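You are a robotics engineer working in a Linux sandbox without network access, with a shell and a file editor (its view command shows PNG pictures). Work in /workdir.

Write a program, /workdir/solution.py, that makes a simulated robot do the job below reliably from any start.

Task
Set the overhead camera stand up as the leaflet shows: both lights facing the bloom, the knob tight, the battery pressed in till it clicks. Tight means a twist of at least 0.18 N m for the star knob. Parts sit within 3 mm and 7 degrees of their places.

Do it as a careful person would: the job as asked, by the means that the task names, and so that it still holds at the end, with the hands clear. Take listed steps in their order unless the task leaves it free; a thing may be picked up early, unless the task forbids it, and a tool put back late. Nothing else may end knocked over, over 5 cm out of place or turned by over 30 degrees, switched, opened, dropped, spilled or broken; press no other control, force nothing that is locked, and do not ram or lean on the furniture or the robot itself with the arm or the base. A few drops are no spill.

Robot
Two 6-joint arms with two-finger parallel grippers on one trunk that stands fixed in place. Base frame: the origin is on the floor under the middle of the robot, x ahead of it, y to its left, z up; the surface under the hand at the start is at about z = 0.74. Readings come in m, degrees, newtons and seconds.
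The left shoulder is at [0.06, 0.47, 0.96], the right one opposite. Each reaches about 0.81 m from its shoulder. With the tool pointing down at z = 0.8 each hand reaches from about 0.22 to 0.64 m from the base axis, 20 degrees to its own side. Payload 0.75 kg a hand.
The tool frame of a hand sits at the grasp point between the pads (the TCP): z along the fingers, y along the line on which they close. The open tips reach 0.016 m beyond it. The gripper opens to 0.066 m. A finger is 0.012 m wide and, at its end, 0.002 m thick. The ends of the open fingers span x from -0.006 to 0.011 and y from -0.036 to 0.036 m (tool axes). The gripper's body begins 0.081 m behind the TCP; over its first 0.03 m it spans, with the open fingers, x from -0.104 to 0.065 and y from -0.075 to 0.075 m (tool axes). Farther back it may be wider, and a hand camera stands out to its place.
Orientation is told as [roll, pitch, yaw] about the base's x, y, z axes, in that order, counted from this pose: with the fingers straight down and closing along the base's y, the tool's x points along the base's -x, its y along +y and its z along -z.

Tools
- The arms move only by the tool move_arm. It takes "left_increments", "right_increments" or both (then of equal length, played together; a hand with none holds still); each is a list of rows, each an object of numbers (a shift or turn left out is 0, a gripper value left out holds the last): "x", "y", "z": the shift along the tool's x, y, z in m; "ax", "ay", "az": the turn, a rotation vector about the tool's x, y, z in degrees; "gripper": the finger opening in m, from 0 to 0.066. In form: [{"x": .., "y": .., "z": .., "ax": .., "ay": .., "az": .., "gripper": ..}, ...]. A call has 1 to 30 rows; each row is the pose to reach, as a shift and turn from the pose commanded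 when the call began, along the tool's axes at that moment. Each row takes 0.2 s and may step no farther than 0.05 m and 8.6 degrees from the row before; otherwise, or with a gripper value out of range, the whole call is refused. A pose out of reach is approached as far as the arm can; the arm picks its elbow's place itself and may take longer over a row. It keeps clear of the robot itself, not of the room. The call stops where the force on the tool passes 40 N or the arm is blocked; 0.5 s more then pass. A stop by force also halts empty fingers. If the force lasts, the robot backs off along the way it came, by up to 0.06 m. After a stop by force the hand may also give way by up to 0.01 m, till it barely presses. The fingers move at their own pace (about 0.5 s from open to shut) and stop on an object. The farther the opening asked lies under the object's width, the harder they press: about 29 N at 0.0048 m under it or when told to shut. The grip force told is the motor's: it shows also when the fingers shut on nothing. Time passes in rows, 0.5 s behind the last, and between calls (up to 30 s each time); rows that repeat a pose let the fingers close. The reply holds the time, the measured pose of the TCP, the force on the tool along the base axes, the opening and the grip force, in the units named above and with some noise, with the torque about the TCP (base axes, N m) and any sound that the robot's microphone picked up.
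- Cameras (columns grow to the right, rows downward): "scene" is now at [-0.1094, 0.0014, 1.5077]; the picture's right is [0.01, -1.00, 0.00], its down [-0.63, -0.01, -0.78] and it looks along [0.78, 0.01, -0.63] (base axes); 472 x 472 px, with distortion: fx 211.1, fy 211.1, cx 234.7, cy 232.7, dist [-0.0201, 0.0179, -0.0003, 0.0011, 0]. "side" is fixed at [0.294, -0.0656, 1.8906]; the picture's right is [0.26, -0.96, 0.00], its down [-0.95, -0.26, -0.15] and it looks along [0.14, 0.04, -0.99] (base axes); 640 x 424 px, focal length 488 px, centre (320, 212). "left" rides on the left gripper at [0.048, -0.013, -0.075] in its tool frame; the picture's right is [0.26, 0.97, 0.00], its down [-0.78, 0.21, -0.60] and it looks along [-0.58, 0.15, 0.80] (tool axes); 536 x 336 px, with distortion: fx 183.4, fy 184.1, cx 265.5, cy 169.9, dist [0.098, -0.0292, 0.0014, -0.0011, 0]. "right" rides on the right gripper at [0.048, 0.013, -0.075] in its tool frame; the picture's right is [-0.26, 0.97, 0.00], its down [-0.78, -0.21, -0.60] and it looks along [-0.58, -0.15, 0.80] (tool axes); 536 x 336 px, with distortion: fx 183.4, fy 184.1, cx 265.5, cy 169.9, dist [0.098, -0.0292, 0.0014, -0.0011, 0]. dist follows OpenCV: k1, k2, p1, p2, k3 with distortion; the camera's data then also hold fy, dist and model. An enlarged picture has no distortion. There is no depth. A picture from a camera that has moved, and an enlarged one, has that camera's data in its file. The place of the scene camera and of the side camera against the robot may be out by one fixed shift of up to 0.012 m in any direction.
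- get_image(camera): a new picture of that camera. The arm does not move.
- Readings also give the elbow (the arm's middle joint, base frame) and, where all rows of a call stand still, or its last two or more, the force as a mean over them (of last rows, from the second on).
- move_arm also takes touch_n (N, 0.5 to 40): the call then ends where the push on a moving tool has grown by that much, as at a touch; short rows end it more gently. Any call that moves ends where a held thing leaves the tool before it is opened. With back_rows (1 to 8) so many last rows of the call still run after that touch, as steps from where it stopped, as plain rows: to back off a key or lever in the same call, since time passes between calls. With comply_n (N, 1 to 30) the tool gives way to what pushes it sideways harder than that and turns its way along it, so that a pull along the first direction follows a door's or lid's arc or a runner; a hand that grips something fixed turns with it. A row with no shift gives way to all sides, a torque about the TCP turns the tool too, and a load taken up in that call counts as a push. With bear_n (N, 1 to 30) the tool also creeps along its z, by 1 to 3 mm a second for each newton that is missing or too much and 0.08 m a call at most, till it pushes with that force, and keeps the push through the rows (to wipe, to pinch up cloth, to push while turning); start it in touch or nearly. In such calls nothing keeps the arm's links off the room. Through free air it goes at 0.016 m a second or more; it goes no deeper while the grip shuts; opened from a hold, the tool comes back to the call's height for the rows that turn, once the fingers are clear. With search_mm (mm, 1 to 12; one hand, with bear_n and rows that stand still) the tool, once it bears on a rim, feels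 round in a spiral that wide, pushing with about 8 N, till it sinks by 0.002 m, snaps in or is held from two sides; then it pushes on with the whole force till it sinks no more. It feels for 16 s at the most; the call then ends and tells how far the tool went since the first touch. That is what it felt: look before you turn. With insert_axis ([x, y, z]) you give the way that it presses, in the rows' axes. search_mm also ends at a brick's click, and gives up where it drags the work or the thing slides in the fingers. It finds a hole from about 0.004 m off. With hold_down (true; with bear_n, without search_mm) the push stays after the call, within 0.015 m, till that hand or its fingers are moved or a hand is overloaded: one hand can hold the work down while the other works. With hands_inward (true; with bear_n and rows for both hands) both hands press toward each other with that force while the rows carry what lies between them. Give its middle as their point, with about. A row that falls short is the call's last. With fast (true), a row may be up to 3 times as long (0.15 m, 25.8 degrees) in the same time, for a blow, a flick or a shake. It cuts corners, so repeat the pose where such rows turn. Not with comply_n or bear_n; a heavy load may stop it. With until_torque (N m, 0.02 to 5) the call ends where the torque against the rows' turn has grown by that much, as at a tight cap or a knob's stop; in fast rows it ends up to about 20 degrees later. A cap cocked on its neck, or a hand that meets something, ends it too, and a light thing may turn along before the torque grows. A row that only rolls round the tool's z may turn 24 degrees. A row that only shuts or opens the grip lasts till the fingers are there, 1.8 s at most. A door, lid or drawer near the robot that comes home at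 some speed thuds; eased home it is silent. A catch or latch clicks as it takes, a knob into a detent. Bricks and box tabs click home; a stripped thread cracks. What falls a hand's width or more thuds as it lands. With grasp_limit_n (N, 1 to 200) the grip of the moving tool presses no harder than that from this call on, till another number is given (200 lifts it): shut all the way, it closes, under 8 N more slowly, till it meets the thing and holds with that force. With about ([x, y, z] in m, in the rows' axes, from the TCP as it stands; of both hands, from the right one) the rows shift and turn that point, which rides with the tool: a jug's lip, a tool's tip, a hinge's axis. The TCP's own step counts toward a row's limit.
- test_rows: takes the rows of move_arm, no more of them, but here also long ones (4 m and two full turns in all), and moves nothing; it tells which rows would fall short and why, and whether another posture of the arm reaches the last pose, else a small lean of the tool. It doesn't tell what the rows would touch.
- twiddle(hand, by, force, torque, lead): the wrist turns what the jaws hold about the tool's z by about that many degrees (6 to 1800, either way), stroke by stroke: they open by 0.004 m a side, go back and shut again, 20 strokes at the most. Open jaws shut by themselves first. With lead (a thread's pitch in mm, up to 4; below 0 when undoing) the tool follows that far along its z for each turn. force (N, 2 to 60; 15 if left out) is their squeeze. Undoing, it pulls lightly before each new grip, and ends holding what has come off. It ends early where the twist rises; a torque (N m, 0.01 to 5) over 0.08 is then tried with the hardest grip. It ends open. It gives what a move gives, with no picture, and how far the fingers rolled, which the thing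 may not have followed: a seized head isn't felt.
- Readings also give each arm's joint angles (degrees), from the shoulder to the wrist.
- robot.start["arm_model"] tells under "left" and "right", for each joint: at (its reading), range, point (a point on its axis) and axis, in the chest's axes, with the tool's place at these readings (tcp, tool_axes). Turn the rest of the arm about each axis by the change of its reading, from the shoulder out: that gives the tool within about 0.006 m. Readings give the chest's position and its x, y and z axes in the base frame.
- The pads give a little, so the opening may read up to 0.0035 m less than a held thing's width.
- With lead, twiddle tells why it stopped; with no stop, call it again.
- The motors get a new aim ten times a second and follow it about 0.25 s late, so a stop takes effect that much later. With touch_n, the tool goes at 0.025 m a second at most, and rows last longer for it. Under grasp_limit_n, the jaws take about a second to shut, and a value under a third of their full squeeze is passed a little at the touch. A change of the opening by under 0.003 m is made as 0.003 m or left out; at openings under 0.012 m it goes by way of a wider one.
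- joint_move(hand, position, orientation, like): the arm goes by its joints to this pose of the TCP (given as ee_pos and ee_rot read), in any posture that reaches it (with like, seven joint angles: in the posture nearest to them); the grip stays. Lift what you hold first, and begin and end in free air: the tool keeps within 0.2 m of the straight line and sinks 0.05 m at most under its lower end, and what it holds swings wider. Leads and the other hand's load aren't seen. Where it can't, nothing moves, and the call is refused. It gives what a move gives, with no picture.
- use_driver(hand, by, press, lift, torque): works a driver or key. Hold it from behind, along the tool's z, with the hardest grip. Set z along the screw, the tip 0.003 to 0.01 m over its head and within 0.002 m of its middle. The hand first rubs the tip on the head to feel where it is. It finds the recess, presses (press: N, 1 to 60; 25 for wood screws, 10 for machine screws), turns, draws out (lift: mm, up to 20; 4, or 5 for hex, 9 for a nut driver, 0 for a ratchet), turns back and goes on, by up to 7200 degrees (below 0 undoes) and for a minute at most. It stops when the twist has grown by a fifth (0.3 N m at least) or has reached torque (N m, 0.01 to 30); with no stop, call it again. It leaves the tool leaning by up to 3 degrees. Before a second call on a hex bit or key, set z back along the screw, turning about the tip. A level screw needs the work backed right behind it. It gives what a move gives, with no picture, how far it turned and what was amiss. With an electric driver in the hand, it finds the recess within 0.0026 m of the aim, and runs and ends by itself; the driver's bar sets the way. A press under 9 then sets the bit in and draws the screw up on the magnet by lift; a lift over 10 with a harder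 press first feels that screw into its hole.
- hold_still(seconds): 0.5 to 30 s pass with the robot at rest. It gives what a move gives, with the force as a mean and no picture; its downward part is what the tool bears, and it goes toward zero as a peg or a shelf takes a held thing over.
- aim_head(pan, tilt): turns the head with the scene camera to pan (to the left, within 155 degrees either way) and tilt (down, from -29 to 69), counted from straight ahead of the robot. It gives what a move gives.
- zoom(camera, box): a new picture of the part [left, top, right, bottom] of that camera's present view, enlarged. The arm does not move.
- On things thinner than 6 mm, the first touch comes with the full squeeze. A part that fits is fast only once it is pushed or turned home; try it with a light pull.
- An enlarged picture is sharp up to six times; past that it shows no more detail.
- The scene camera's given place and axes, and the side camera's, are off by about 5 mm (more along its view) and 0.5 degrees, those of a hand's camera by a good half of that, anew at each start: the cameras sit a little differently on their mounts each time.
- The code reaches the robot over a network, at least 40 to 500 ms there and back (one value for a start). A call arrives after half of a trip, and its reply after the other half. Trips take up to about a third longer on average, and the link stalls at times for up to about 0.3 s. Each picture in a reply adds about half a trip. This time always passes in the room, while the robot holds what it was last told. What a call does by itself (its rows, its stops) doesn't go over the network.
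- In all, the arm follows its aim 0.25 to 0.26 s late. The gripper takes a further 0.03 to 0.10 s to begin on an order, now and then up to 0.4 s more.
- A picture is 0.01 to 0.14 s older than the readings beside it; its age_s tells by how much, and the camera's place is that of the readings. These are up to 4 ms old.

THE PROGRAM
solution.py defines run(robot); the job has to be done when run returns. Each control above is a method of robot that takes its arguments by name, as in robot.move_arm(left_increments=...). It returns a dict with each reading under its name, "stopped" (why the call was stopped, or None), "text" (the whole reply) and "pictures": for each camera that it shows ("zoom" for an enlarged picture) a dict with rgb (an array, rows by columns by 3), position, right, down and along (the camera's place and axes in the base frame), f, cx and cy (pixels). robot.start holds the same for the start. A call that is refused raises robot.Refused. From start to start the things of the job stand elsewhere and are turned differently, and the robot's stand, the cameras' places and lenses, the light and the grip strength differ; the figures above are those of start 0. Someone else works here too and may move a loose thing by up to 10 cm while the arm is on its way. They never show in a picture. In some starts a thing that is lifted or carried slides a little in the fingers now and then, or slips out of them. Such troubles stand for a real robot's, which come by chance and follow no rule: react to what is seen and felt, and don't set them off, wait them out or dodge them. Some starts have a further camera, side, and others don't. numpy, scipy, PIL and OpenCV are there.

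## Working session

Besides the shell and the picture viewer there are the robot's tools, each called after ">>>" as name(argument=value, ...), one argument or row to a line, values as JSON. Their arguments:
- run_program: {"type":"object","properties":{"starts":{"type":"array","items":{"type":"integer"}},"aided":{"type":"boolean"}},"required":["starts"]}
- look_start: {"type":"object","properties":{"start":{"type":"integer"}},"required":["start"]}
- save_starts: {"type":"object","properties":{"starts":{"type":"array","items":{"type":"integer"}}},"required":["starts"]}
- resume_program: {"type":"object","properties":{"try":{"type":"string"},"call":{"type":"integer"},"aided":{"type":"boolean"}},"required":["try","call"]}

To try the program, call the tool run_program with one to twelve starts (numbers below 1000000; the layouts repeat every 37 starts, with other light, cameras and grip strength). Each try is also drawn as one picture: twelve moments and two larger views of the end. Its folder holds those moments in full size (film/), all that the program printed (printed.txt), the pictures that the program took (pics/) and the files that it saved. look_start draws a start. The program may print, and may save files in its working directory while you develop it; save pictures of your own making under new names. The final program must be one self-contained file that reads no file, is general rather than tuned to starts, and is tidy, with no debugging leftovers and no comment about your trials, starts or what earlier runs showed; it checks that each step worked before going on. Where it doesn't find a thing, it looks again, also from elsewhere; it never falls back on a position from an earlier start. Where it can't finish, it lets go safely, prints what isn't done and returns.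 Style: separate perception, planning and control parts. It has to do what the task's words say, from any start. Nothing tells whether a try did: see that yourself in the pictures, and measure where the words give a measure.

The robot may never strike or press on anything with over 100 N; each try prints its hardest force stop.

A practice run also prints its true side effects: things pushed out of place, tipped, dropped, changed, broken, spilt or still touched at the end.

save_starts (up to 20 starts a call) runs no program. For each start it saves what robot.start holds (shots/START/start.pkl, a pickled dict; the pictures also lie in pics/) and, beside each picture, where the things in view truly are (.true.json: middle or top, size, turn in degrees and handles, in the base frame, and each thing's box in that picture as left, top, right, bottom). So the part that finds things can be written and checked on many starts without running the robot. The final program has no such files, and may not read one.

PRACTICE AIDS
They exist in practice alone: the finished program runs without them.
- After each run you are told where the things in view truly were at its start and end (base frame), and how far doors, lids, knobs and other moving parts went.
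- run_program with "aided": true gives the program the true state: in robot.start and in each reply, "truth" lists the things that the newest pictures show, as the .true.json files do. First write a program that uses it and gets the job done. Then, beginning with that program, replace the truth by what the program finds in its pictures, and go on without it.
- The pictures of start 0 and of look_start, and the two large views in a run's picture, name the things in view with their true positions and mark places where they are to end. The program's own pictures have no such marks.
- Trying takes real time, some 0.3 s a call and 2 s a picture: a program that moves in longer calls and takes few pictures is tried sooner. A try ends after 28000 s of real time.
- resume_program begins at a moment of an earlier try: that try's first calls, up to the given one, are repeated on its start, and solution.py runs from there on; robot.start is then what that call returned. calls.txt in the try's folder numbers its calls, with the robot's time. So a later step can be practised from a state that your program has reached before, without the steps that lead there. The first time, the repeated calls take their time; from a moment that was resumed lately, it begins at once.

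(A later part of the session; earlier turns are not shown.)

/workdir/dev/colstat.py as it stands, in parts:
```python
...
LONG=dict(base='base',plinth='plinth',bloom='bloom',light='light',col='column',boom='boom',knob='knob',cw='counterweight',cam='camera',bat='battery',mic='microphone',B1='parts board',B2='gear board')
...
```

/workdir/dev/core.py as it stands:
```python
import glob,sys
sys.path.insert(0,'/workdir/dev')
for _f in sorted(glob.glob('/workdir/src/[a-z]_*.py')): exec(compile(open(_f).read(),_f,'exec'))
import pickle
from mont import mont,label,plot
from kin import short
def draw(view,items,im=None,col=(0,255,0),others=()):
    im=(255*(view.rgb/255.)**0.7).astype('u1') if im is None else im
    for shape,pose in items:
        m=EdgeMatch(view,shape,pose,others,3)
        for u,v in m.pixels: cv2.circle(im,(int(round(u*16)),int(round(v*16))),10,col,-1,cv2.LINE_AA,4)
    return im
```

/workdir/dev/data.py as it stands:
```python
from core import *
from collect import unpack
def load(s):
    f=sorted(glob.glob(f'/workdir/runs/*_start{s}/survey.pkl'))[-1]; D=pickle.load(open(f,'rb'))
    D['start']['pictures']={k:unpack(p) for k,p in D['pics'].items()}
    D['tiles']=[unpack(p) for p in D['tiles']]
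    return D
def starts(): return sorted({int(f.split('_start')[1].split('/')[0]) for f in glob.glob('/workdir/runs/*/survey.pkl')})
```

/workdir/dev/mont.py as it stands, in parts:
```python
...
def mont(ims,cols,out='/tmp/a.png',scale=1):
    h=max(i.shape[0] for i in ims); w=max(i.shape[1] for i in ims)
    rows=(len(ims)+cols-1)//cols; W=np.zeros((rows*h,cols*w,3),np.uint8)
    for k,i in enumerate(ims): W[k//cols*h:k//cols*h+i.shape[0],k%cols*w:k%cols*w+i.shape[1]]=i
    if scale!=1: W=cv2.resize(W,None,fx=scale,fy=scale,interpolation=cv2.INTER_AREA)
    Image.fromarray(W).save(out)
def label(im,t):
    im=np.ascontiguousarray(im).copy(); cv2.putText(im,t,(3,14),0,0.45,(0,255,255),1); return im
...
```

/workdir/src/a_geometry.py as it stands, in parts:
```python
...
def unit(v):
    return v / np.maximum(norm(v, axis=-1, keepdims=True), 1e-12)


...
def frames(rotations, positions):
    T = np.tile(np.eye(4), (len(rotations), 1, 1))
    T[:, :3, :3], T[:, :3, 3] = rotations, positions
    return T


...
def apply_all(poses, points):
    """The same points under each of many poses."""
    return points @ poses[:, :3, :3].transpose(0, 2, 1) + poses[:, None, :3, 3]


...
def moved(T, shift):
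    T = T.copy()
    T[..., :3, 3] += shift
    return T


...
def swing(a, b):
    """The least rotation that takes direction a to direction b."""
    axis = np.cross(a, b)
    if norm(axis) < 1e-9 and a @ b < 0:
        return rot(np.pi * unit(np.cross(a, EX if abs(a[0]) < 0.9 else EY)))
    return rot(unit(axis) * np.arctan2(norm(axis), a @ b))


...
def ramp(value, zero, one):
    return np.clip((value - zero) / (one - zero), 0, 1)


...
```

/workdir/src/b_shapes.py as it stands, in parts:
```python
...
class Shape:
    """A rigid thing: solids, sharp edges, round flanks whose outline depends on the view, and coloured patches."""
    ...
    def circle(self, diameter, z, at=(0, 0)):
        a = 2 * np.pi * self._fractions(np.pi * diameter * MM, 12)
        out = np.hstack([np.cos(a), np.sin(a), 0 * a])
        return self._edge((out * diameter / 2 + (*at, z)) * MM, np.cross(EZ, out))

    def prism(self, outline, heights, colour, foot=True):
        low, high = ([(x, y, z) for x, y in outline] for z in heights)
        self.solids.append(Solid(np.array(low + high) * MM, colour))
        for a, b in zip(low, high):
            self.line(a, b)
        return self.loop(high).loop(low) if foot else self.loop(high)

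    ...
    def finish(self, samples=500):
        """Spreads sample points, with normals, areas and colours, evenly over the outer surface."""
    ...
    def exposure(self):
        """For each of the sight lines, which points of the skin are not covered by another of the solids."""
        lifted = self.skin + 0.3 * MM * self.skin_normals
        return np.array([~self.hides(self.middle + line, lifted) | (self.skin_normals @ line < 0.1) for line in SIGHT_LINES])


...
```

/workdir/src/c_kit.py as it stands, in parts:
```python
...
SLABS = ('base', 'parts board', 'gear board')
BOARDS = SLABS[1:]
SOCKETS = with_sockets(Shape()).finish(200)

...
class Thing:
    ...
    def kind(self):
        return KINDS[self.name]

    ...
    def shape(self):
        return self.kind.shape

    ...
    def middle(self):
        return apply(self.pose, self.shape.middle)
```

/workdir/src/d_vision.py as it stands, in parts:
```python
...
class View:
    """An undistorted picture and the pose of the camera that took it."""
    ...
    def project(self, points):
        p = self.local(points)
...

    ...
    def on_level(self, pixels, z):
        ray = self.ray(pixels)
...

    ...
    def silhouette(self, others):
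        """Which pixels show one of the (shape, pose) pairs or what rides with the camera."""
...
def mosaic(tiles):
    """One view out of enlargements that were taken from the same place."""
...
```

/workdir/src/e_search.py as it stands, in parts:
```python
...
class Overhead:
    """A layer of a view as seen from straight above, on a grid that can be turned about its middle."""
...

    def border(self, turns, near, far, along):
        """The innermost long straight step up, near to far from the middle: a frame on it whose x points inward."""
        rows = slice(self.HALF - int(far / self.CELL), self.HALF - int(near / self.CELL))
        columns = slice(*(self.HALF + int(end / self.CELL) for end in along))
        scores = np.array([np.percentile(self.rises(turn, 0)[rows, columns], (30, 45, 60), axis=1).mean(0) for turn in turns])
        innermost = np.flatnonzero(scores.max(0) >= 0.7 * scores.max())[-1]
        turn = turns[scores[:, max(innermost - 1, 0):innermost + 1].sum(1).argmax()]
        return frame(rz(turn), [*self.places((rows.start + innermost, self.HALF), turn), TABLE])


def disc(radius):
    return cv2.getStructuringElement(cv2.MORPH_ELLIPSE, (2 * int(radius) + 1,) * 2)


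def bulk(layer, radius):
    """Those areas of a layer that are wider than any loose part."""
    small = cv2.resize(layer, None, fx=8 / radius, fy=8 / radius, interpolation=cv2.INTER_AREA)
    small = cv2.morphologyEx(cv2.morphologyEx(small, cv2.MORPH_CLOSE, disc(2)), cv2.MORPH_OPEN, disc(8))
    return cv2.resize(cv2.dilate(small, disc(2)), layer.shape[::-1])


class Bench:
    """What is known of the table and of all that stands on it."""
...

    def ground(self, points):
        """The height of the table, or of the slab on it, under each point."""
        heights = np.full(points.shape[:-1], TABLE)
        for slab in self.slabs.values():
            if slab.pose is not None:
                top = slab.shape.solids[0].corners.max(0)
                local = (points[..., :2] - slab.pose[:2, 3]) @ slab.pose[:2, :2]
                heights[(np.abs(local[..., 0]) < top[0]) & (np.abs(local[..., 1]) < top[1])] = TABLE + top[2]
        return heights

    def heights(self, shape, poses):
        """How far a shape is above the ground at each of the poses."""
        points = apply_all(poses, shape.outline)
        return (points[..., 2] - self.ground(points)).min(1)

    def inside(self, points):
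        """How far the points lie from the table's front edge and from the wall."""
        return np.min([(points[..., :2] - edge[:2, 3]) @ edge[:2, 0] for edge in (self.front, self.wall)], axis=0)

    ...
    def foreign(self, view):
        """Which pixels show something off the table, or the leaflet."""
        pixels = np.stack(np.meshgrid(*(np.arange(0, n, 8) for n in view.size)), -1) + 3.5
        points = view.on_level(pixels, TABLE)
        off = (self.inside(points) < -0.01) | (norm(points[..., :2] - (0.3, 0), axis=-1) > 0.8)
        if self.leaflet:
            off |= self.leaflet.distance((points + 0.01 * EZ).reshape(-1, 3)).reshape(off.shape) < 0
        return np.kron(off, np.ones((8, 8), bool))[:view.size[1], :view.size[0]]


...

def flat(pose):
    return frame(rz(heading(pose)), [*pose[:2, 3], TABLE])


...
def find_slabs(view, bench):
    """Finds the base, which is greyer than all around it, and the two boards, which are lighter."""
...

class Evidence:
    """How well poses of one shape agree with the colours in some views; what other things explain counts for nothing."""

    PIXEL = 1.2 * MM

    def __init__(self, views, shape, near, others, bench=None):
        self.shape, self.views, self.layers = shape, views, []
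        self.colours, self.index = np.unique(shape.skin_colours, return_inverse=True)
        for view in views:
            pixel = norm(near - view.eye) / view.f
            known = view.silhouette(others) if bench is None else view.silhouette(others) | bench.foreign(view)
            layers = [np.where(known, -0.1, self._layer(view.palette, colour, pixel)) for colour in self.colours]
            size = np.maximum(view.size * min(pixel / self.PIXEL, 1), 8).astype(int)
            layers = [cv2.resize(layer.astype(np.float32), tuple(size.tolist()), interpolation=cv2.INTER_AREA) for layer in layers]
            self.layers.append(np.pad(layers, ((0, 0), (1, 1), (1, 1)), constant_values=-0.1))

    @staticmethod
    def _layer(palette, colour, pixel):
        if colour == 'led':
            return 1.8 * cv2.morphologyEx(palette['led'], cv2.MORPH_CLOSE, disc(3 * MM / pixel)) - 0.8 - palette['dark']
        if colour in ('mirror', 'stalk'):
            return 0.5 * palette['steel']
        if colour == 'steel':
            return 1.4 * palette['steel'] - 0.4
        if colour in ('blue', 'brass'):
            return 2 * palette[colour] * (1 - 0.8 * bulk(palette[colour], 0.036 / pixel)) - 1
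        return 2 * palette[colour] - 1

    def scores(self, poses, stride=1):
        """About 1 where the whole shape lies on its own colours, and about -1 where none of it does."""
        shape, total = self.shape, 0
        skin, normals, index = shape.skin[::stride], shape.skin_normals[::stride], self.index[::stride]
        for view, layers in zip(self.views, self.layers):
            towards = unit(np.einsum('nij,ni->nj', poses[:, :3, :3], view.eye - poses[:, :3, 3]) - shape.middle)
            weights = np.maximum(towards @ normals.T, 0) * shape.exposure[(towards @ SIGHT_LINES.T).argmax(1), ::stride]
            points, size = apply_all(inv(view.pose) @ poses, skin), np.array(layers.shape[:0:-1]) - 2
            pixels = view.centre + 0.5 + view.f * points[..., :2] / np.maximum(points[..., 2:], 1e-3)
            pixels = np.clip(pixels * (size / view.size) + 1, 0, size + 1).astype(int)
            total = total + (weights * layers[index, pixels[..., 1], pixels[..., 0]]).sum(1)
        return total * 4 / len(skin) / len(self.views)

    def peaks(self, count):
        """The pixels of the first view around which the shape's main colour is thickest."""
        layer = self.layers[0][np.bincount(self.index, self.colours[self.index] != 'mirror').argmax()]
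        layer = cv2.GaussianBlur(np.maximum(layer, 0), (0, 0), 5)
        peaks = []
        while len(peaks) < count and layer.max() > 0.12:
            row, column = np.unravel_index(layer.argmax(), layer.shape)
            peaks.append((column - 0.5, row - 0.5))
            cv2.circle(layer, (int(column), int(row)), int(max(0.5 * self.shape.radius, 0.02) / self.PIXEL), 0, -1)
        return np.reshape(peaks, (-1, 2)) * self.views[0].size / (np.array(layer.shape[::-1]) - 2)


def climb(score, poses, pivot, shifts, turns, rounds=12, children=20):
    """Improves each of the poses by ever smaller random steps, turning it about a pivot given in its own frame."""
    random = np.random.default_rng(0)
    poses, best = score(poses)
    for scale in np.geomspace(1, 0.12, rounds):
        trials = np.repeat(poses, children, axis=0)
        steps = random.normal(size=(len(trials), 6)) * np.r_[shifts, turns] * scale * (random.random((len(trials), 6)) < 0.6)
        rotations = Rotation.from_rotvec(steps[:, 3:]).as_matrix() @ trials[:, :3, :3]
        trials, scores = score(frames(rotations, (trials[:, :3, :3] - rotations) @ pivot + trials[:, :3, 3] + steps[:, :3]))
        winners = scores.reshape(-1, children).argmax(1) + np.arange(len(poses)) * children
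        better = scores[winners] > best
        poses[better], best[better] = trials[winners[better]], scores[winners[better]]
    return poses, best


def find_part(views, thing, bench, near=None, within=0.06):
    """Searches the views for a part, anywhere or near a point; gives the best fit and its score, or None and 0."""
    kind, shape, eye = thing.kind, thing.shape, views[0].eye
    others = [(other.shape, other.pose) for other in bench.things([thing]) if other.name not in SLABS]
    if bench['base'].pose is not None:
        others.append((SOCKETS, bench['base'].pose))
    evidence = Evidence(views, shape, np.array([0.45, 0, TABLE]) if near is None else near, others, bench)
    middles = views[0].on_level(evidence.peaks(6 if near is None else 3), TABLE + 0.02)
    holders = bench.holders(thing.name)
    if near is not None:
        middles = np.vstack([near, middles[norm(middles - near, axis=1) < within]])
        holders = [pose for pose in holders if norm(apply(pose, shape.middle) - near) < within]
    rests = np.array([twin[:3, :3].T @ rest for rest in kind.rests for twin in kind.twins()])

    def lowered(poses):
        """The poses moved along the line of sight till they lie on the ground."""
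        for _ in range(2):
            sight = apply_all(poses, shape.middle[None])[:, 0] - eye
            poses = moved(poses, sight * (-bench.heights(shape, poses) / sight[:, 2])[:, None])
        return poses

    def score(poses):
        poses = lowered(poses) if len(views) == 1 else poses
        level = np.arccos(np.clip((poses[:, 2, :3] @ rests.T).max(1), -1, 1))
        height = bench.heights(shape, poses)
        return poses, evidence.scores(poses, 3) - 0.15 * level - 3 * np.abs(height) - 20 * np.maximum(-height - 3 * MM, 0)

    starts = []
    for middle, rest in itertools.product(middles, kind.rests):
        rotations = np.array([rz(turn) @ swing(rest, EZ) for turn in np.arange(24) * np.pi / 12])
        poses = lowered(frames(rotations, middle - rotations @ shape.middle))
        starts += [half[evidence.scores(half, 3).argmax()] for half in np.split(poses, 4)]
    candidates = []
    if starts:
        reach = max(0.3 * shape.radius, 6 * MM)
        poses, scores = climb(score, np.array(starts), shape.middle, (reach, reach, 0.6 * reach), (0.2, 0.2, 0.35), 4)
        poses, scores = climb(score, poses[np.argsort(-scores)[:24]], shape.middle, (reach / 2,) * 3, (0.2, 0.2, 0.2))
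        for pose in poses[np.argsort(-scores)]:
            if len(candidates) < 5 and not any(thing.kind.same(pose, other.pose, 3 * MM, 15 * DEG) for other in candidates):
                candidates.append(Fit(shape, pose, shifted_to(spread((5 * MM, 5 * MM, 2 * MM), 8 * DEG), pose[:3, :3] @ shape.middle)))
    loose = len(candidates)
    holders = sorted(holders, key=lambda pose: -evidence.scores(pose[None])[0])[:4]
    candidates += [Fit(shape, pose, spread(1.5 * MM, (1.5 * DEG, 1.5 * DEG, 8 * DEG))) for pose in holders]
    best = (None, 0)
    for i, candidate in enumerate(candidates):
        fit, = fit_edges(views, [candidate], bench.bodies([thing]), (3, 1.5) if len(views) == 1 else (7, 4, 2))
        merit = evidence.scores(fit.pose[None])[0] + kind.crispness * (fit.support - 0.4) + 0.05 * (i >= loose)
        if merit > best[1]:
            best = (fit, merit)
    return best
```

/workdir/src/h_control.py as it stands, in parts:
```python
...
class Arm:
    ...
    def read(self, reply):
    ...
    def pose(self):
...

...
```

View /tmp/a.png

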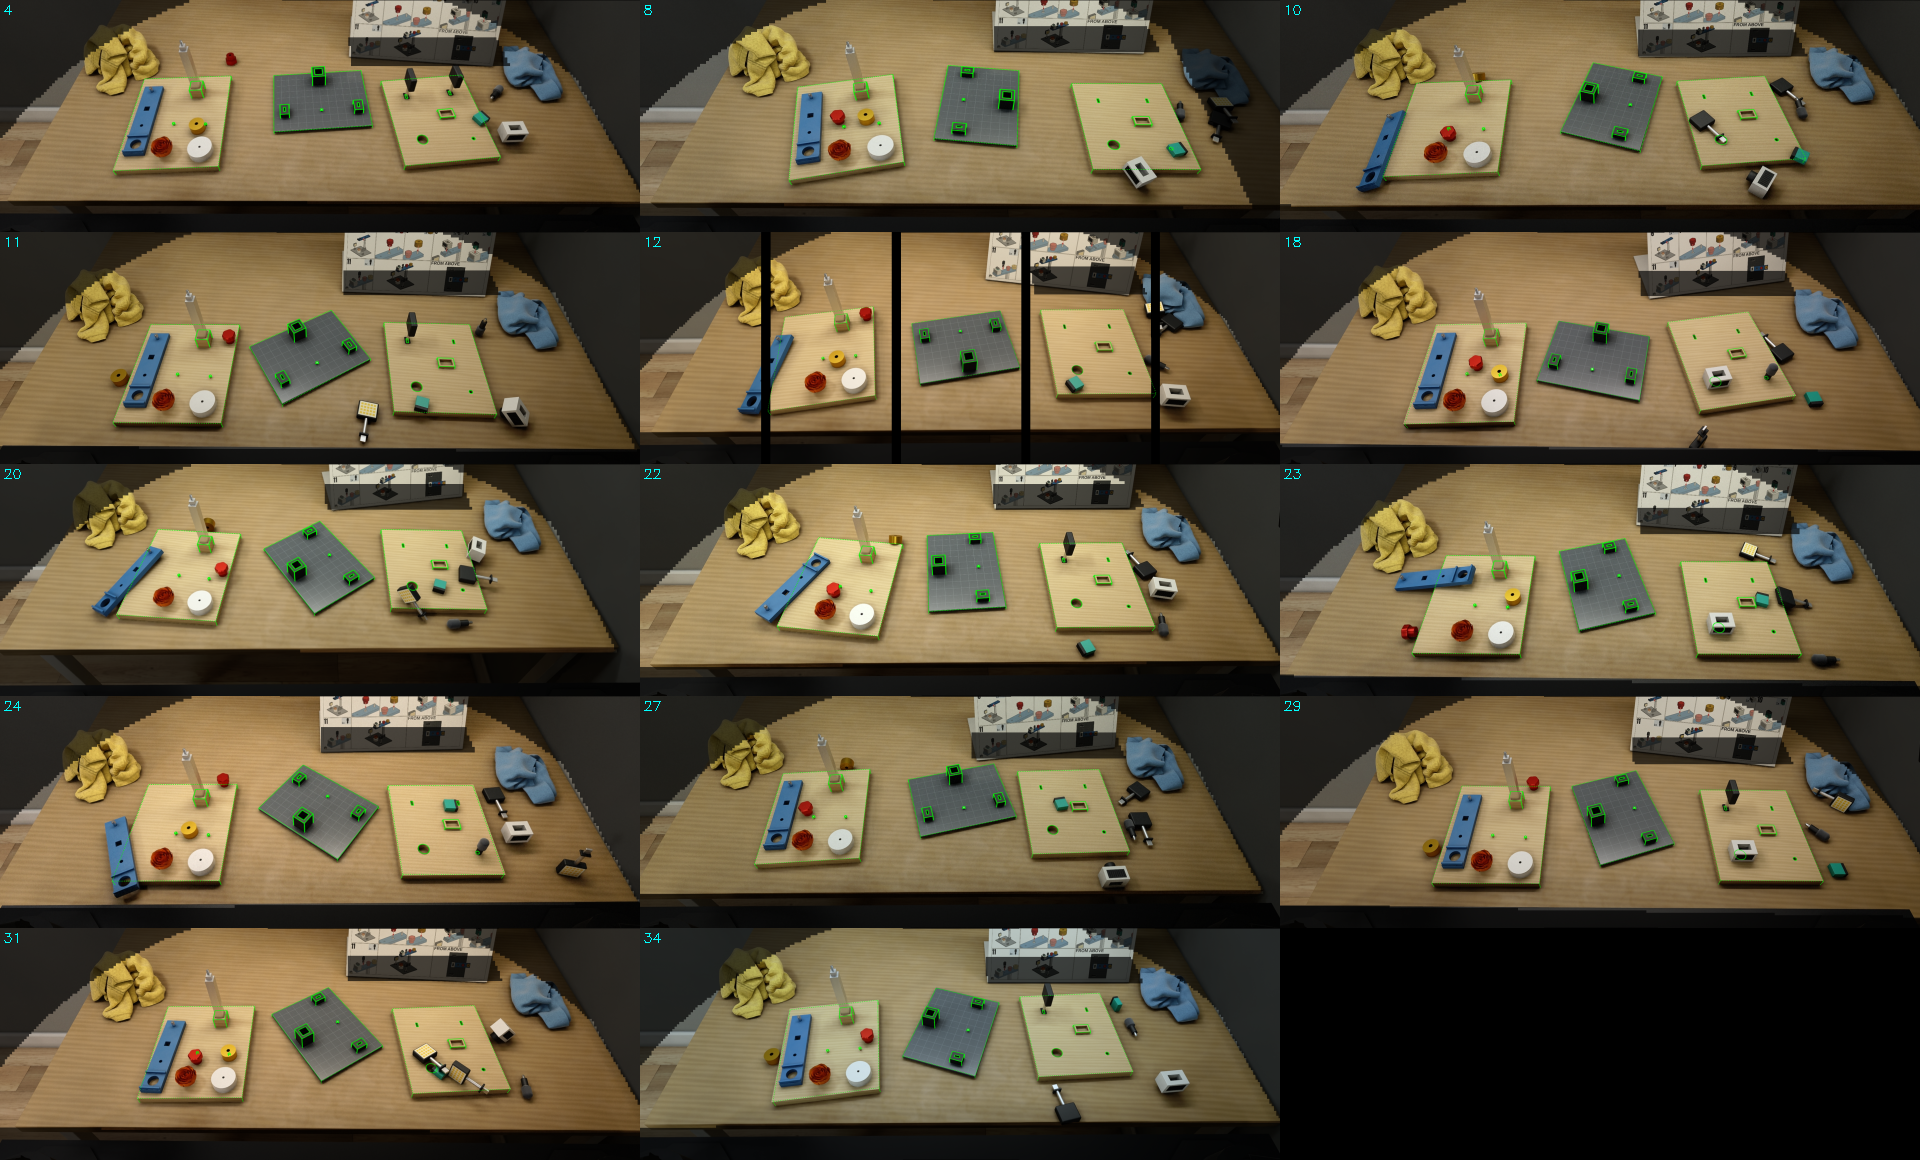

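```bash
cd /workdir && python3 - <<'E'
p='/workdir/src/e_search.py'; s=open(p).read()
i=s.index('    def border(self'); j=s.index('def disc(')
s=s[:i].rstrip()+'\n\n\n'+s[j:]
s=s.replace('''        return np.min([(points[..., :2] - edge[:2, 3]) @ edge[:2, 0] for edge in (self.front, self.wall)], axis=0)''','''        return np.minimum(points[..., 0] - self.front, points[..., 1] - self.wall)''')
i=s.index('        if self.leaflet:\n'); j=s.index('def flat(')
s=s[:i]+'''        off = np.kron(off, np.ones((8, 8), bool))[:view.size[1], :view.size[0]]
        return off | view.silhouette([(self.leaflet, np.eye(4))] if self.leaflet else [])


def find_table(view, bench):
    """Finds the table's front edge, the wall at its right, the bare wood and the leaflet."""
    palette = view.palette
    bench.bare = Overhead(view, palette['wood'])
    places = bench.bare.places(np.stack(np.indices(bench.bare.grid.shape), -1))
    x, y = places[:, 0, 0], places[0, :, 1]
    rises = Overhead(view, palette['wood'] * (palette.tones[..., 2] + 1.5)).rises(0, 0)[:, np.abs(y) < 0.45]
    rises = np.percentile(rises, (30, 45, 60), axis=1).mean(0) * (x > 0.1) * (x < 0.34)
    bench.front = x[rises >= 0.7 * rises.max()][-1]
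    wooden = cv2.blur(bench.bare.grid, (3, 3))[(x > bench.front + 0.05) & (x < 0.95)] > 0.5
    bench.wall = np.median(y[wooden.argmax(1)])
    paper = (Overhead(view, palette['white']).grid > 0.5) & (bench.inside(places) > 0.03) & (y < 0.6)
    paper = (paper & (bench.ground(np.dstack([places, paper]), 0.02) == TABLE)).astype(np.uint8)
    paper = cv2.morphologyEx(cv2.morphologyEx(paper, cv2.MORPH_OPEN, disc(1)), cv2.MORPH_CLOSE, disc(2))
    outlines = cv2.findContours(paper, cv2.RETR_EXTERNAL, cv2.CHAIN_APPROX_SIMPLE)[0]
    sheet = places[cv2.morphologyEx(cv2.drawContours(paper, outlines, -1, 1, -1), cv2.MORPH_OPEN, disc(12)) > 0]
    if len(sheet):
        foot = cv2.convexHull((sheet[sheet[:, 0] < sheet[:, 0].min() + 0.15] / MM).astype(np.float32))
        bench.leaflet = Shape(30).prism(cv2.approxPolyDP(foot, 5, True)[:, 0], TABLE / MM + np.array([0, 270]), 'white').finish(100)


'''+s[j:]
s=s.replace('''    def ground(self, points):''','''    def ground(self, points, margin=0.0):''').replace("top = slab.shape.solids[0].corners.max(0)\n                local","top = slab.shape.solids[0].corners.max(0) + (margin, margin, 0)\n                local")
s+='''

SEARCH_ORDER = ('boom', 'plinth', 'bloom', 'knob', 'column', 'counterweight', 'camera', 'battery', 'light', 'microphone')


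def find_all(view, bench):
    """Brings the bench up to date with a view of the whole table."""
    find_slabs(view, bench)
    find_table(view, bench)
    loose = sorted((part for part in bench.parts if not part.seated), key=lambda part: SEARCH_ORDER.index(part.name))
    for part in loose:
        part.pose = None
    for part in loose:
        fit, part.merit = find_part([view], part, bench)
        part.pose = fit.pose if part.merit > 0.1 else None
'''
open(p,'w').write(s)
E
cat > dev/t_find.py <<'E'
from data import *
import time
from colstat import LONG
def err(th,TR):
    L=[t for t in TR if LONG.get(short.get(t['name']))==th.name]; t=min(L,key=lambda t:norm(th.middle-t['centre']))
    tilt=np.arccos(np.clip(th.pose[2,2],-1,1))/DEG
    if th.kind.reversible: dt=abs(min(tilt,180-tilt)-min(t['tilt'],180-t['tilt']))
    else: dt=abs(tilt-t['tilt'])
    return th.middle-t['centre'],dt,t
def scene(s):
    D=load(s); V=mosaic([View.of(t) for t in D['tiles']]); b=Bench(); find_slabs(V,b)
    t=[t for t in D['truth'] if short.get(t['name'])=='base'][0]; sh=np.r_[t['centre'][:2]-b['base'].pose[:2,3],0]; V.pose=moved(V.pose,sh)
    find_all(V,b); return D,V,b
def crop(V,th,r=70):
    im=draw(V,[(th.shape,th.pose)]); uv=V.project(th.middle).astype(int); r=max(r,int(th.shape.radius*V.f*1.2)); a=np.maximum(uv-r,0)
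    return cv2.resize(im[a[1]:a[1]+2*r,a[0]:a[0]+2*r],(210,210))
if __name__=='__main__':
  ims=[]
  for s in ([int(a) for a in sys.argv[1:]] or starts()):
    t0=time.time(); D,V,b=scene(s); o=f'{s} {time.time()-t0:.1f}s w{b.wall:.2f}'
    for th in b.parts:
        if th.pose is None: o+=f' | {th.name[:4]} NONE'; continue
        e,dt,t=err(th,D['truth']); bad=norm(e)>0.008 or dt>12
        o+=f' {th.name[:3]}{th.merit:.1f}'+(f'[{norm(e)*1e3:.0f}mm {dt:.0f}d t{t["tilt"]}]' if bad else '')
        if bad: ims.append(label(crop(V,th),f'{s} {th.name} {th.merit:.2f}'))
    print(o)
  if ims: mont(ims[:28],7)
E
cd dev && python3 t_find.py
```

```text
4 7.0s w-0.74 pli1.6 blo0.9 lig0.9 lig0.8 col0.5 boo1.4 kno1.1 cou1.6 cam0.7[460mm 86d t0] bat1.3 mic0.8
8 6.0s w-0.78 pli1.7 blo0.9[18mm 156d t0] lig1.3 lig0.7 col0.5 boo1.4 kno1.2 cou1.6 cam0.8[420mm 81d t8] bat1.5 mic1.0
10 6.6s w-0.74 pli1.7 blo0.8 lig1.1 lig1.2 col0.6[372mm 91d t0] boo1.4 kno1.2 cou0.4[250mm 33d t37] cam0.8[1044mm 4d t90] bat1.5 mic0.8[234mm 28d t100]
11 6.3s w-0.68 pli1.6 blo0.7[12mm 44d t0] lig0.8 lig0.5 col0.5 boo1.5 kno1.2 cou1.5 cam0.9[477mm 41d t44] bat1.4 mic0.7[253mm 119d t180]
12 6.4s w-0.74 pli1.6 blo0.9[11mm 62d t0] lig0.7 lig0.3[719mm 86d t92] col0.6[317mm 89d t0] boo0.9 kno1.1 cou1.6 cam0.7[419mm 92d t0] bat1.5 mic0.8[644mm 12d t91]
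18 6.3s w-0.74 pli1.6 blo0.8 lig0.7[31mm 2d t90] | ligh NONE col0.5 boo1.6 kno1.2 cou1.6 cam1.4 bat1.6[8mm 1d t90] mic0.8
20 5.7s w-0.69 pli1.7 blo1.1[9mm 47d t0] lig0.5[34mm 13d t90] lig0.4[113mm 96d t53] col0.5 boo1.4[10mm 0d t15] kno1.1 cou1.0[9mm 74d t90] cam0.8[434mm 74d t9] bat1.3 mic0.4[398mm 0d t91]
22 5.7s w-0.73 pli1.6 blo0.9[12mm 56d t0] lig0.9 lig0.9[56mm 2d t90] col0.6[267mm 90d t0] boo1.6 kno1.2 cou1.0[22mm 0d t38] cam0.7[456mm 4d t0] bat1.5 mic1.3
23 5.6s w-0.73 pli1.6 blo0.7 lig1.2 | ligh NONE col0.5 boo1.5 kno0.9 cou1.6 cam1.4 bat1.4 mic1.1
24 6.6s w-0.70 pli1.7 blo0.9 lig0.8[11mm 1d t180] lig0.3[57mm 3d t90] col0.5 boo1.5 kno1.2[25mm 3d t0] cou1.6 cam0.8[487mm 4d t0] bat1.4 mic0.8
27 6.3s w-0.69 pli1.6 blo0.9[8mm 52d t0] lig1.4 lig1.2 col0.5 boo1.5 kno1.2 cou1.0[7mm 67d t90] cam0.7[387mm 88d t90] bat1.4 mic1.0
29 6.3s w-0.78 pli1.7 blo0.6[10mm 50d t0] lig1.1 lig0.5 col0.6 boo1.5 kno1.2[21mm 3d t0] cou1.6 cam1.4 bat1.5 mic1.3
31 6.3s w-0.74 pli1.7 blo0.8[11mm 44d t0] lig0.2[125mm 43d t90] lig0.1[339mm 14d t100] col0.5 boo1.5 kno1.1 cou1.7 cam0.8[524mm 39d t44] bat0.3[22mm 13d t90] mic0.6[156mm 25d t91]
34 6.2s w-0.74 pli1.7 blo1.0[11mm 56d t0] lig1.5 lig1.0 col0.5 boo1.5 kno1.3 cou1.4[8mm 3d t0] cam0.8[582mm 2d t0] bat1.3 mic0.7
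```

View /tmp/a.png

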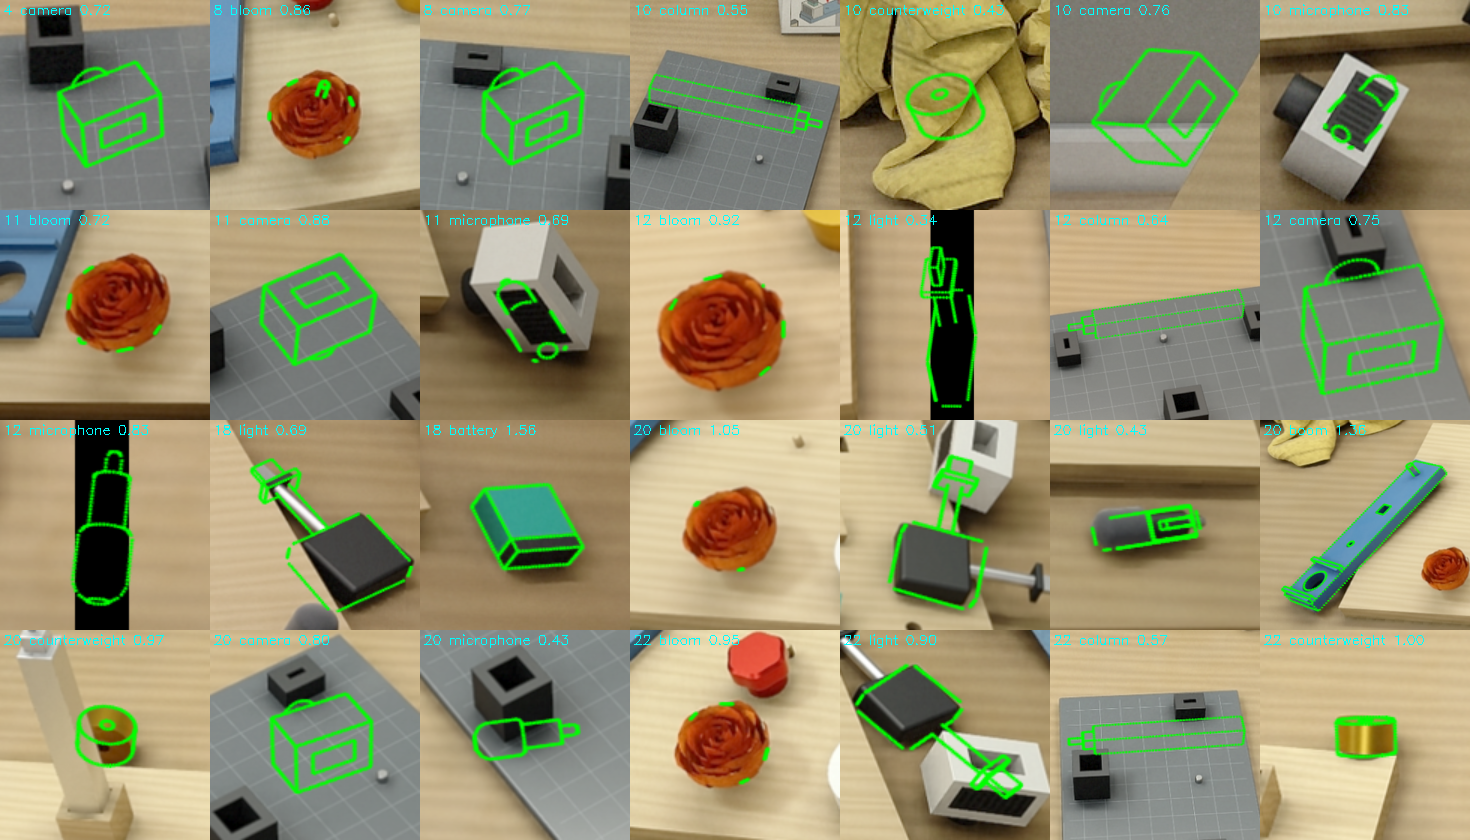

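```bash
cd /workdir && python3 - <<'E'
p='/workdir/src/e_search.py'; s=open(p).read()
s=s.replace("(norm(points[..., :2] - (0.3, 0), axis=-1) > 0.8)","(points[..., 1] > 0.66) | (points[..., 0] > 0.95)")
s=s.replace("cv2.MORPH_CLOSE, disc(2)), cv2.MORPH_OPEN, disc(8))\n    return cv2.resize(cv2.dilate(small, disc(2))","cv2.MORPH_CLOSE, disc(3)), cv2.MORPH_OPEN, disc(8))\n    return cv2.resize(cv2.dilate(small, disc(3))")
s=s.replace("return (points[..., 2] - self.ground(points)).min(1)","return (points[..., 2] - self.ground(points, -2 * MM)).min(1)")
i=s.index('class Evidence'); j=s.index('def climb')
s=s[:i]+'''class Evidence:
    """How well poses of one shape agree with the colours in some views; what other things explain counts for nothing."""

    PIXEL = 1.2 * MM
    FAINT = ('steel', 'mirror', 'stalk')

    def __init__(self, views, shape, near, others, bench):
        self.shape, self.views, self.bench, self.layers = shape, views, bench, []
        self.colours, self.index = np.unique(shape.skin_colours, return_inverse=True)
        for view in views:
            pixel = norm(near - view.eye) / view.f
            known = view.silhouette(others) | bench.foreign(view)
            layers = [np.where(known, -0.1, self._layer(view, colour, pixel)).astype(np.float32) for colour in self.colours]
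            size = tuple(np.maximum(view.size * min(pixel / self.PIXEL, 1), 8).astype(int).tolist())
            layers = [cv2.resize(layer, size, interpolation=cv2.INTER_AREA) for layer in layers]
            self.layers.append(np.pad(layers, ((0, 0), (1, 1), (1, 1)), constant_values=-0.1))

    def _layer(self, view, colour, pixel):
        palette, base = view.palette, self.bench['base']
        layer = palette['steel' if colour in self.FAINT else colour]
        if colour == 'led':
            return 1.8 * cv2.morphologyEx(layer, cv2.MORPH_CLOSE, disc(3 * MM / pixel)) - 0.8 - palette['dark']
        if colour in ('blue', 'brass'):
            layer = layer * (1 - 0.8 * bulk(layer, 0.036 / pixel))
        if colour in self.FAINT + ('white', 'dark') and base.pose is not None:
            plate = view.silhouette([(base.shape, base.pose)])
            if plate.any():
                contrast = palette.tones[..., 2] - np.median(palette.tones[..., 2][plate])
                layer = layer * np.where(plate, ramp(-contrast if colour == 'dark' else contrast, 0.25, 0.55), 1)
        return {'steel': 2 * layer - 0.6, 'mirror': 0.5 * layer - 0.05, 'stalk': 0 * layer}.get(colour, 2 * layer - 1)

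    def scores(self, poses, stride=1):
        """About 1 where the whole shape lies on its own colours, and about -1 where none of it does."""
        shape, total = self.shape, 0
        normals, index = shape.skin_normals[::stride], self.index[::stride]
        points = apply_all(poses, shape.skin[::stride])
        below = np.maximum(TABLE + BOARD_HEIGHT - 2 * MM - points[..., 2:], 0)
        for view, layers in zip(self.views, self.layers):
            sight = view.eye - apply_all(poses, shape.middle[None])
            towards = unit((sight @ poses[:, :3, :3])[:, 0])
            weights = np.maximum(towards @ normals.T, 0) * shape.exposure[(towards @ SIGHT_LINES.T).argmax(1), ::stride]
            low = (below[..., 0] > 0) & (weights > 0)
            weights[low] *= self.bench.ground((points + below * sight / sight[..., 2:])[low]) < TABLE + BOARD_HEIGHT
            size = np.array(layers.shape[:0:-1]) - 2
            pixels = np.clip((view.project(points) + 0.5) * (size / view.size) + 1, 0, size + 1).astype(int)
            total = total + (weights * layers[index, pixels[..., 1], pixels[..., 0]]).sum(1)
        return total * 4 / len(index) / len(self.views)

    def peaks(self, count):
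        """The pixels of the first view around which the shape's colours are thickest, and the shape's point for them."""
        shares = np.bincount(self.index) * np.where(np.isin(self.colours, self.FAINT), 1e-3, 1)
        layer = cv2.GaussianBlur(np.maximum(self.layers[0][shares > 0.25 * shares.max()].max(0), 0), (0, 0), 5)
        peaks = []
        while len(peaks) < count and layer.max() > 0.1:
            row, column = np.unravel_index(layer.argmax(), layer.shape)
            peaks.append((column - 0.5, row - 0.5))
            cv2.circle(layer, (int(column), int(row)), int(max(0.4 * self.shape.radius, 0.02) / self.PIXEL), 0, -1)
        heart = np.average(self.shape.skin, 0, (shares > 0.25 * shares.max())[self.index])
        return np.reshape(peaks, (-1, 2)) * self.views[0].size / (np.array(layer.shape[::-1]) - 2), heart


'''+s[j:]
s=s.replace('''    middles = views[0].on_level(evidence.peaks(6 if near is None else 3), TABLE + 0.02)
    holders = bench.holders(thing.name)
    if near is not None:
        middles = np.vstack([near, middles[norm(middles - near, axis=1) < within]])
''','''    pixels, heart = evidence.peaks(7 if near is None else 3)
    seeds, holders = views[0].on_level(pixels, TABLE + 0.012), bench.holders(thing.name)
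    if near is not None:
        seeds = np.vstack([near, seeds[norm(seeds - near, axis=1) < within + norm(heart - shape.middle)]])
''')
s=s.replace('''    for middle, rest in itertools.product(middles, kind.rests):
        rotations = np.array([rz(turn) @ swing(rest, EZ) for turn in np.arange(24) * np.pi / 12])
        poses = lowered(frames(rotations, middle - rotations @ shape.middle))
        starts += [half[evidence.scores(half, 3).argmax()] for half in np.split(poses, 4)]
''','''    for seed, rest in itertools.product(seeds, kind.rests):
        rotations = np.array([rz(turn) @ swing(rest, EZ) for turn in np.arange(36) * np.pi / 18])
        poses = lowered(frames(rotations, seed - rotations @ heart))
        starts += list(poses[evidence.scores(poses, 3).reshape(4, 9).argmax(1) + 9 * np.arange(4)])
''')
s=s.replace('''        reach = max(0.3 * shape.radius, 6 * MM)
        poses, scores = climb(score, np.array(starts), shape.middle, (reach, reach, 0.6 * reach), (0.2, 0.2, 0.35), 4)
        poses, scores = climb(score, poses[np.argsort(-scores)[:24]], shape.middle, (reach / 2,) * 3, (0.2, 0.2, 0.2))
''','''        reach = max(0.25 * shape.radius, 7 * MM)
        poses, scores = climb(score, np.array(starts), heart, (reach, reach, 0.7 * reach), (0.25, 0.25, 0.3), 6, 16, 0.4)
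        poses, scores = climb(score, poses[np.argsort(-scores)[:20]], heart, (reach / 2,) * 3, (0.25, 0.25, 0.25), 16, 20, 0.1)
''')
s=s.replace("def climb(score, poses, pivot, shifts, turns, rounds=12, children=20):","def climb(score, poses, pivot, shifts, turns, rounds, children, finest):").replace("np.geomspace(1, 0.12, rounds)","np.geomspace(1, finest, rounds)")
s=s.replace("+ 0.05 * (i >= loose)","+ 0.25 * (i >= loose)")
open(p,'w').write(s)
p='/workdir/src/c_kit.py'; s=open(p).read()
s=s.replace("BOARDS = SLABS[1:]\n","BOARDS, BOARD_HEIGHT = SLABS[1:], 18 * MM\n"); open(p,'w').write(s)
p='/workdir/dev/t_find.py'; s=open(p).read()
s=s.replace("b=Bench(); find_slabs(V,b)","V=View(cv2.inpaint(V.rgb,cv2.dilate((V.rgb.max(2)==0).astype('u1'),disc(1)),3,cv2.INPAINT_TELEA),V.f,*(V.centre+0.5),V.pose) if s==12 else V; b=Bench(); find_slabs(V,b)")
s=s.replace("bad=norm(e)>0.008 or dt>12","bad=norm(e)>0.011 or dt>12")
open(p,'w').write(s)
E
cd dev && python3 t_find.py
```

```text
4 7.3s w-0.74 pli1.8 blo1.1 lig1.1 lig1.0 col0.7 boo1.4 kno1.1 cou1.6 cam1.4 bat1.4 mic0.8
8 7.0s w-0.78 pli1.9 blo1.0 lig0.3[1223mm 55d t90] lig0.3[1168mm 54d t90] col0.7 boo1.4 kno1.2 cou1.6 cam1.3 bat1.5 mic1.0[101mm 1d t91]
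10 7.3s w-0.74 pli1.9 blo1.0 lig0.2[906mm 64d t90] lig0.4[861mm 68d t90] col0.6 boo1.4 kno1.2 cou0.8[5mm 14d t37] cam1.2 bat1.5 mic1.0[80mm 28d t100]
11 6.9s w-0.68 pli1.8 blo0.9 lig1.0 lig0.7 col0.7 boo1.5 kno1.1 cou1.6 cam1.2 bat1.4 mic0.9[26mm 88d t180]
12 8.1s w-0.74 pli1.8 blo1.1 lig0.2[1184mm 63d t92] lig0.3[1142mm 69d t92] col0.6 boo1.2 kno1.1 cou1.6 cam1.3 bat1.5 mic1.0[174mm 10d t91]
18 8.1s w-0.74 pli1.8 blo1.0 lig0.2[943mm 25d t180] lig0.3[893mm 28d t180] col0.7 boo1.6 kno1.3 cou1.8 cam1.6 bat1.6 mic1.0
20 8.1s w-0.69 pli1.9 blo1.2 lig1.3 lig0.4[923mm 97d t53] col0.7 boo1.5 kno1.2 cou1.0[3mm 69d t90] cam1.2 bat1.3 mic1.3
22 7.8s w-0.73 pli1.8 blo1.1 lig1.1 lig0.7 col0.7 boo1.6 kno1.2 cou1.1 cam1.3 bat1.5 mic1.0[164mm 18d t91]
23 7.4s w-0.73 pli1.8 blo0.9 lig0.2[1072mm 60d t90] lig0.4[1032mm 63d t90] col0.7 boo1.5 kno1.0[8mm 83d t90] cou1.6 cam1.6 bat1.4 mic1.1[165mm 3d t91]
24 7.7s w-0.70 pli1.9 blo1.1 lig0.2[426mm 73d t90] lig0.4[1096mm 67d t90] col0.7 boo1.5 kno1.1 cou1.6 cam1.4 bat1.4 mic1.0
27 7.7s w-0.69 pli1.8 blo1.0 lig0.4[1106mm 61d t90] lig1.3 col0.7 boo1.5 kno1.2 cou1.2[4mm 71d t90] cam1.0[14mm 0d t90] bat1.4 mic1.0[142mm 19d t91]
29 7.3s w-0.78 pli1.9 blo0.8 lig1.3 lig0.7 col0.8 boo1.5 kno1.2 cou1.6 cam1.6 bat1.5 mic1.3
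31 7.4s w-0.74 pli1.9 blo1.0 lig0.2[956mm 44d t100] lig0.2[621mm 55d t100] col0.7 boo1.5 kno1.2 cou1.9 cam1.0 bat0.4[19mm 12d t90] mic1.3
34 7.8s w-0.74 pli1.9 blo1.2 lig1.5 lig1.2 col0.7 boo1.5 kno1.2 cou1.4 cam1.4 bat1.3 mic0.9
```

```bash
cd /workdir && python3 - <<'E'
p='/workdir/src/e_search.py'; s=open(p).read()
s=s.replace('''            return 1.8 * cv2.morphologyEx(layer, cv2.MORPH_CLOSE, disc(3 * MM / pixel)) - 0.8 - palette['dark']
        if colour in ('blue', 'brass'):
''','''            layer = cv2.morphologyEx(layer, cv2.MORPH_CLOSE, disc(3 * MM / pixel))
        if colour in ('blue', 'brass', 'led'):
''')
open(p,'w').write(s)
E
cd dev && python3 t_find.py
```

```text
4 7.6s w-0.74 pli1.8 blo1.1 lig1.1 lig1.0 col0.7 boo1.4 kno1.1 cou1.6 cam1.4 bat1.4 mic0.8
8 7.0s w-0.78 pli1.9 blo1.0 lig1.4 lig0.8 col0.7 boo1.4 kno1.2 cou1.6 cam1.3 bat1.5 mic1.0
10 7.0s w-0.74 pli1.9 blo1.0 lig1.3 lig1.2 col0.6 boo1.4 kno1.2 cou0.8[5mm 14d t37] cam1.2 bat1.5 mic0.9[5mm 22d t100]
11 7.1s w-0.68 pli1.8 blo0.9 lig1.0 lig0.7 col0.7 boo1.5 kno1.1 cou1.6 cam1.2 bat1.4 mic0.9[26mm 88d t180]
12 8.0s w-0.74 pli1.8 blo1.1 lig0.7 lig0.4[153mm 42d t89] col0.6 boo1.2 kno1.1 cou1.6 cam1.3 bat1.5 mic0.8[172mm 20d t91]
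18 7.7s w-0.74 pli1.8 blo1.0 lig0.6[43mm 0d t90] | ligh NONE col0.7 boo1.6 kno1.3 cou1.8 cam1.6 bat1.6 mic1.1
20 7.3s w-0.69 pli1.9 blo1.2 lig1.3 lig0.4[113mm 96d t53] col0.7 boo1.5 kno1.2 cou1.0[3mm 69d t90] cam1.2 bat1.3 mic0.5[124mm 41d t91]
22 7.2s w-0.73 pli1.8 blo1.1 lig1.3 lig1.1 col0.7 boo1.6 kno1.2 cou1.1 cam1.3 bat1.5 mic1.3
23 8.1s w-0.73 pli1.8 blo0.9 lig1.2 | ligh NONE col0.7 boo1.5 kno1.0[8mm 83d t90] cou1.6 cam1.6 bat1.4 mic1.2
24 7.9s w-0.70 pli1.9 blo1.1 lig1.3 | ligh NONE col0.7 boo1.5 kno1.1 cou1.6 cam1.4 bat1.4 mic1.0
27 8.6s w-0.69 pli1.8 blo1.0 lig1.4 lig1.3 col0.7 boo1.5 kno1.2 cou1.2[4mm 71d t90] cam1.0[14mm 0d t90] bat1.4 mic1.1
29 10.8s w-0.78 pli1.9 blo0.8 lig1.3 lig0.7 col0.8 boo1.5 kno1.2 cou1.6 cam1.6 bat1.5 mic1.3
31 9.3s w-0.74 pli1.9 blo1.0 lig0.5[126mm 49d t90] lig0.6 col0.7 boo1.5 kno1.2 cou1.9 cam1.0 bat0.4[19mm 12d t90] mic0.6[156mm 24d t91]
34 9.3s w-0.74 pli1.9 blo1.2 lig1.5 lig1.2 col0.7 boo1.5 kno1.2 cou1.4 cam1.4 bat1.3 mic0.9
```

```bash
cd /workdir/dev && cat > t_dbg.py <<'E'
from t_find import *
ims=[]
for s,name,k in ((18,'light',0),(18,'light',1),(20,'light',1),(23,'light',0),(24,'light',0),(31,'light',0),(11,'microphone',0)):
    D=load(s); V=mosaic([View.of(t) for t in D['tiles']]); b=Bench(); find_slabs(V,b)
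    t=[t for t in D['truth'] if short.get(t['name'])=='base'][0]; V.pose=moved(V.pose,np.r_[t['centre'][:2]-b['base'].pose[:2,3],0]); find_slabs(V,b); find_table(V,b)
    t=[t for t in D['truth'] if LONG.get(short.get(t['name']))==name][k]; th=b[name]; X=np.array(t['centre'])
    fit,m=find_part([V],th,b,X); print(s,t['tilt'],m, fit and fit.support)
    uv=V.project(X).astype(int); a=np.maximum(uv-90,0); c=lambda im: cv2.resize(np.ascontiguousarray(im[a[1]:a[1]+180,a[0]:a[0]+180]),(230,230))
    P=V.palette; ims.append(np.vstack([c(draw(V,[(th.shape,fit.pose)] if fit else [])),c((np.dstack([P['dark'],P['steel'],P['led']])*255*np.where(b.foreign(V),0.4,1)[...,None]).astype('u1'))]))
mont(ims,7)
E
python3 t_dbg.py
```

```text
18 90 1.167576368385066 0.7063861110498404
18 180 0.5685460448117449 0.6826631841289081
20 53 0.3261626701013498 0.5954943567967322
23 74 1.2626327317100592 0.825242247083122
24 180 0.5558484532694051 0.8359449498734843
31 90 0.4605106603165253 0.6656340270182461
11 180 0.8545970599662859 0.6913539737940451
```

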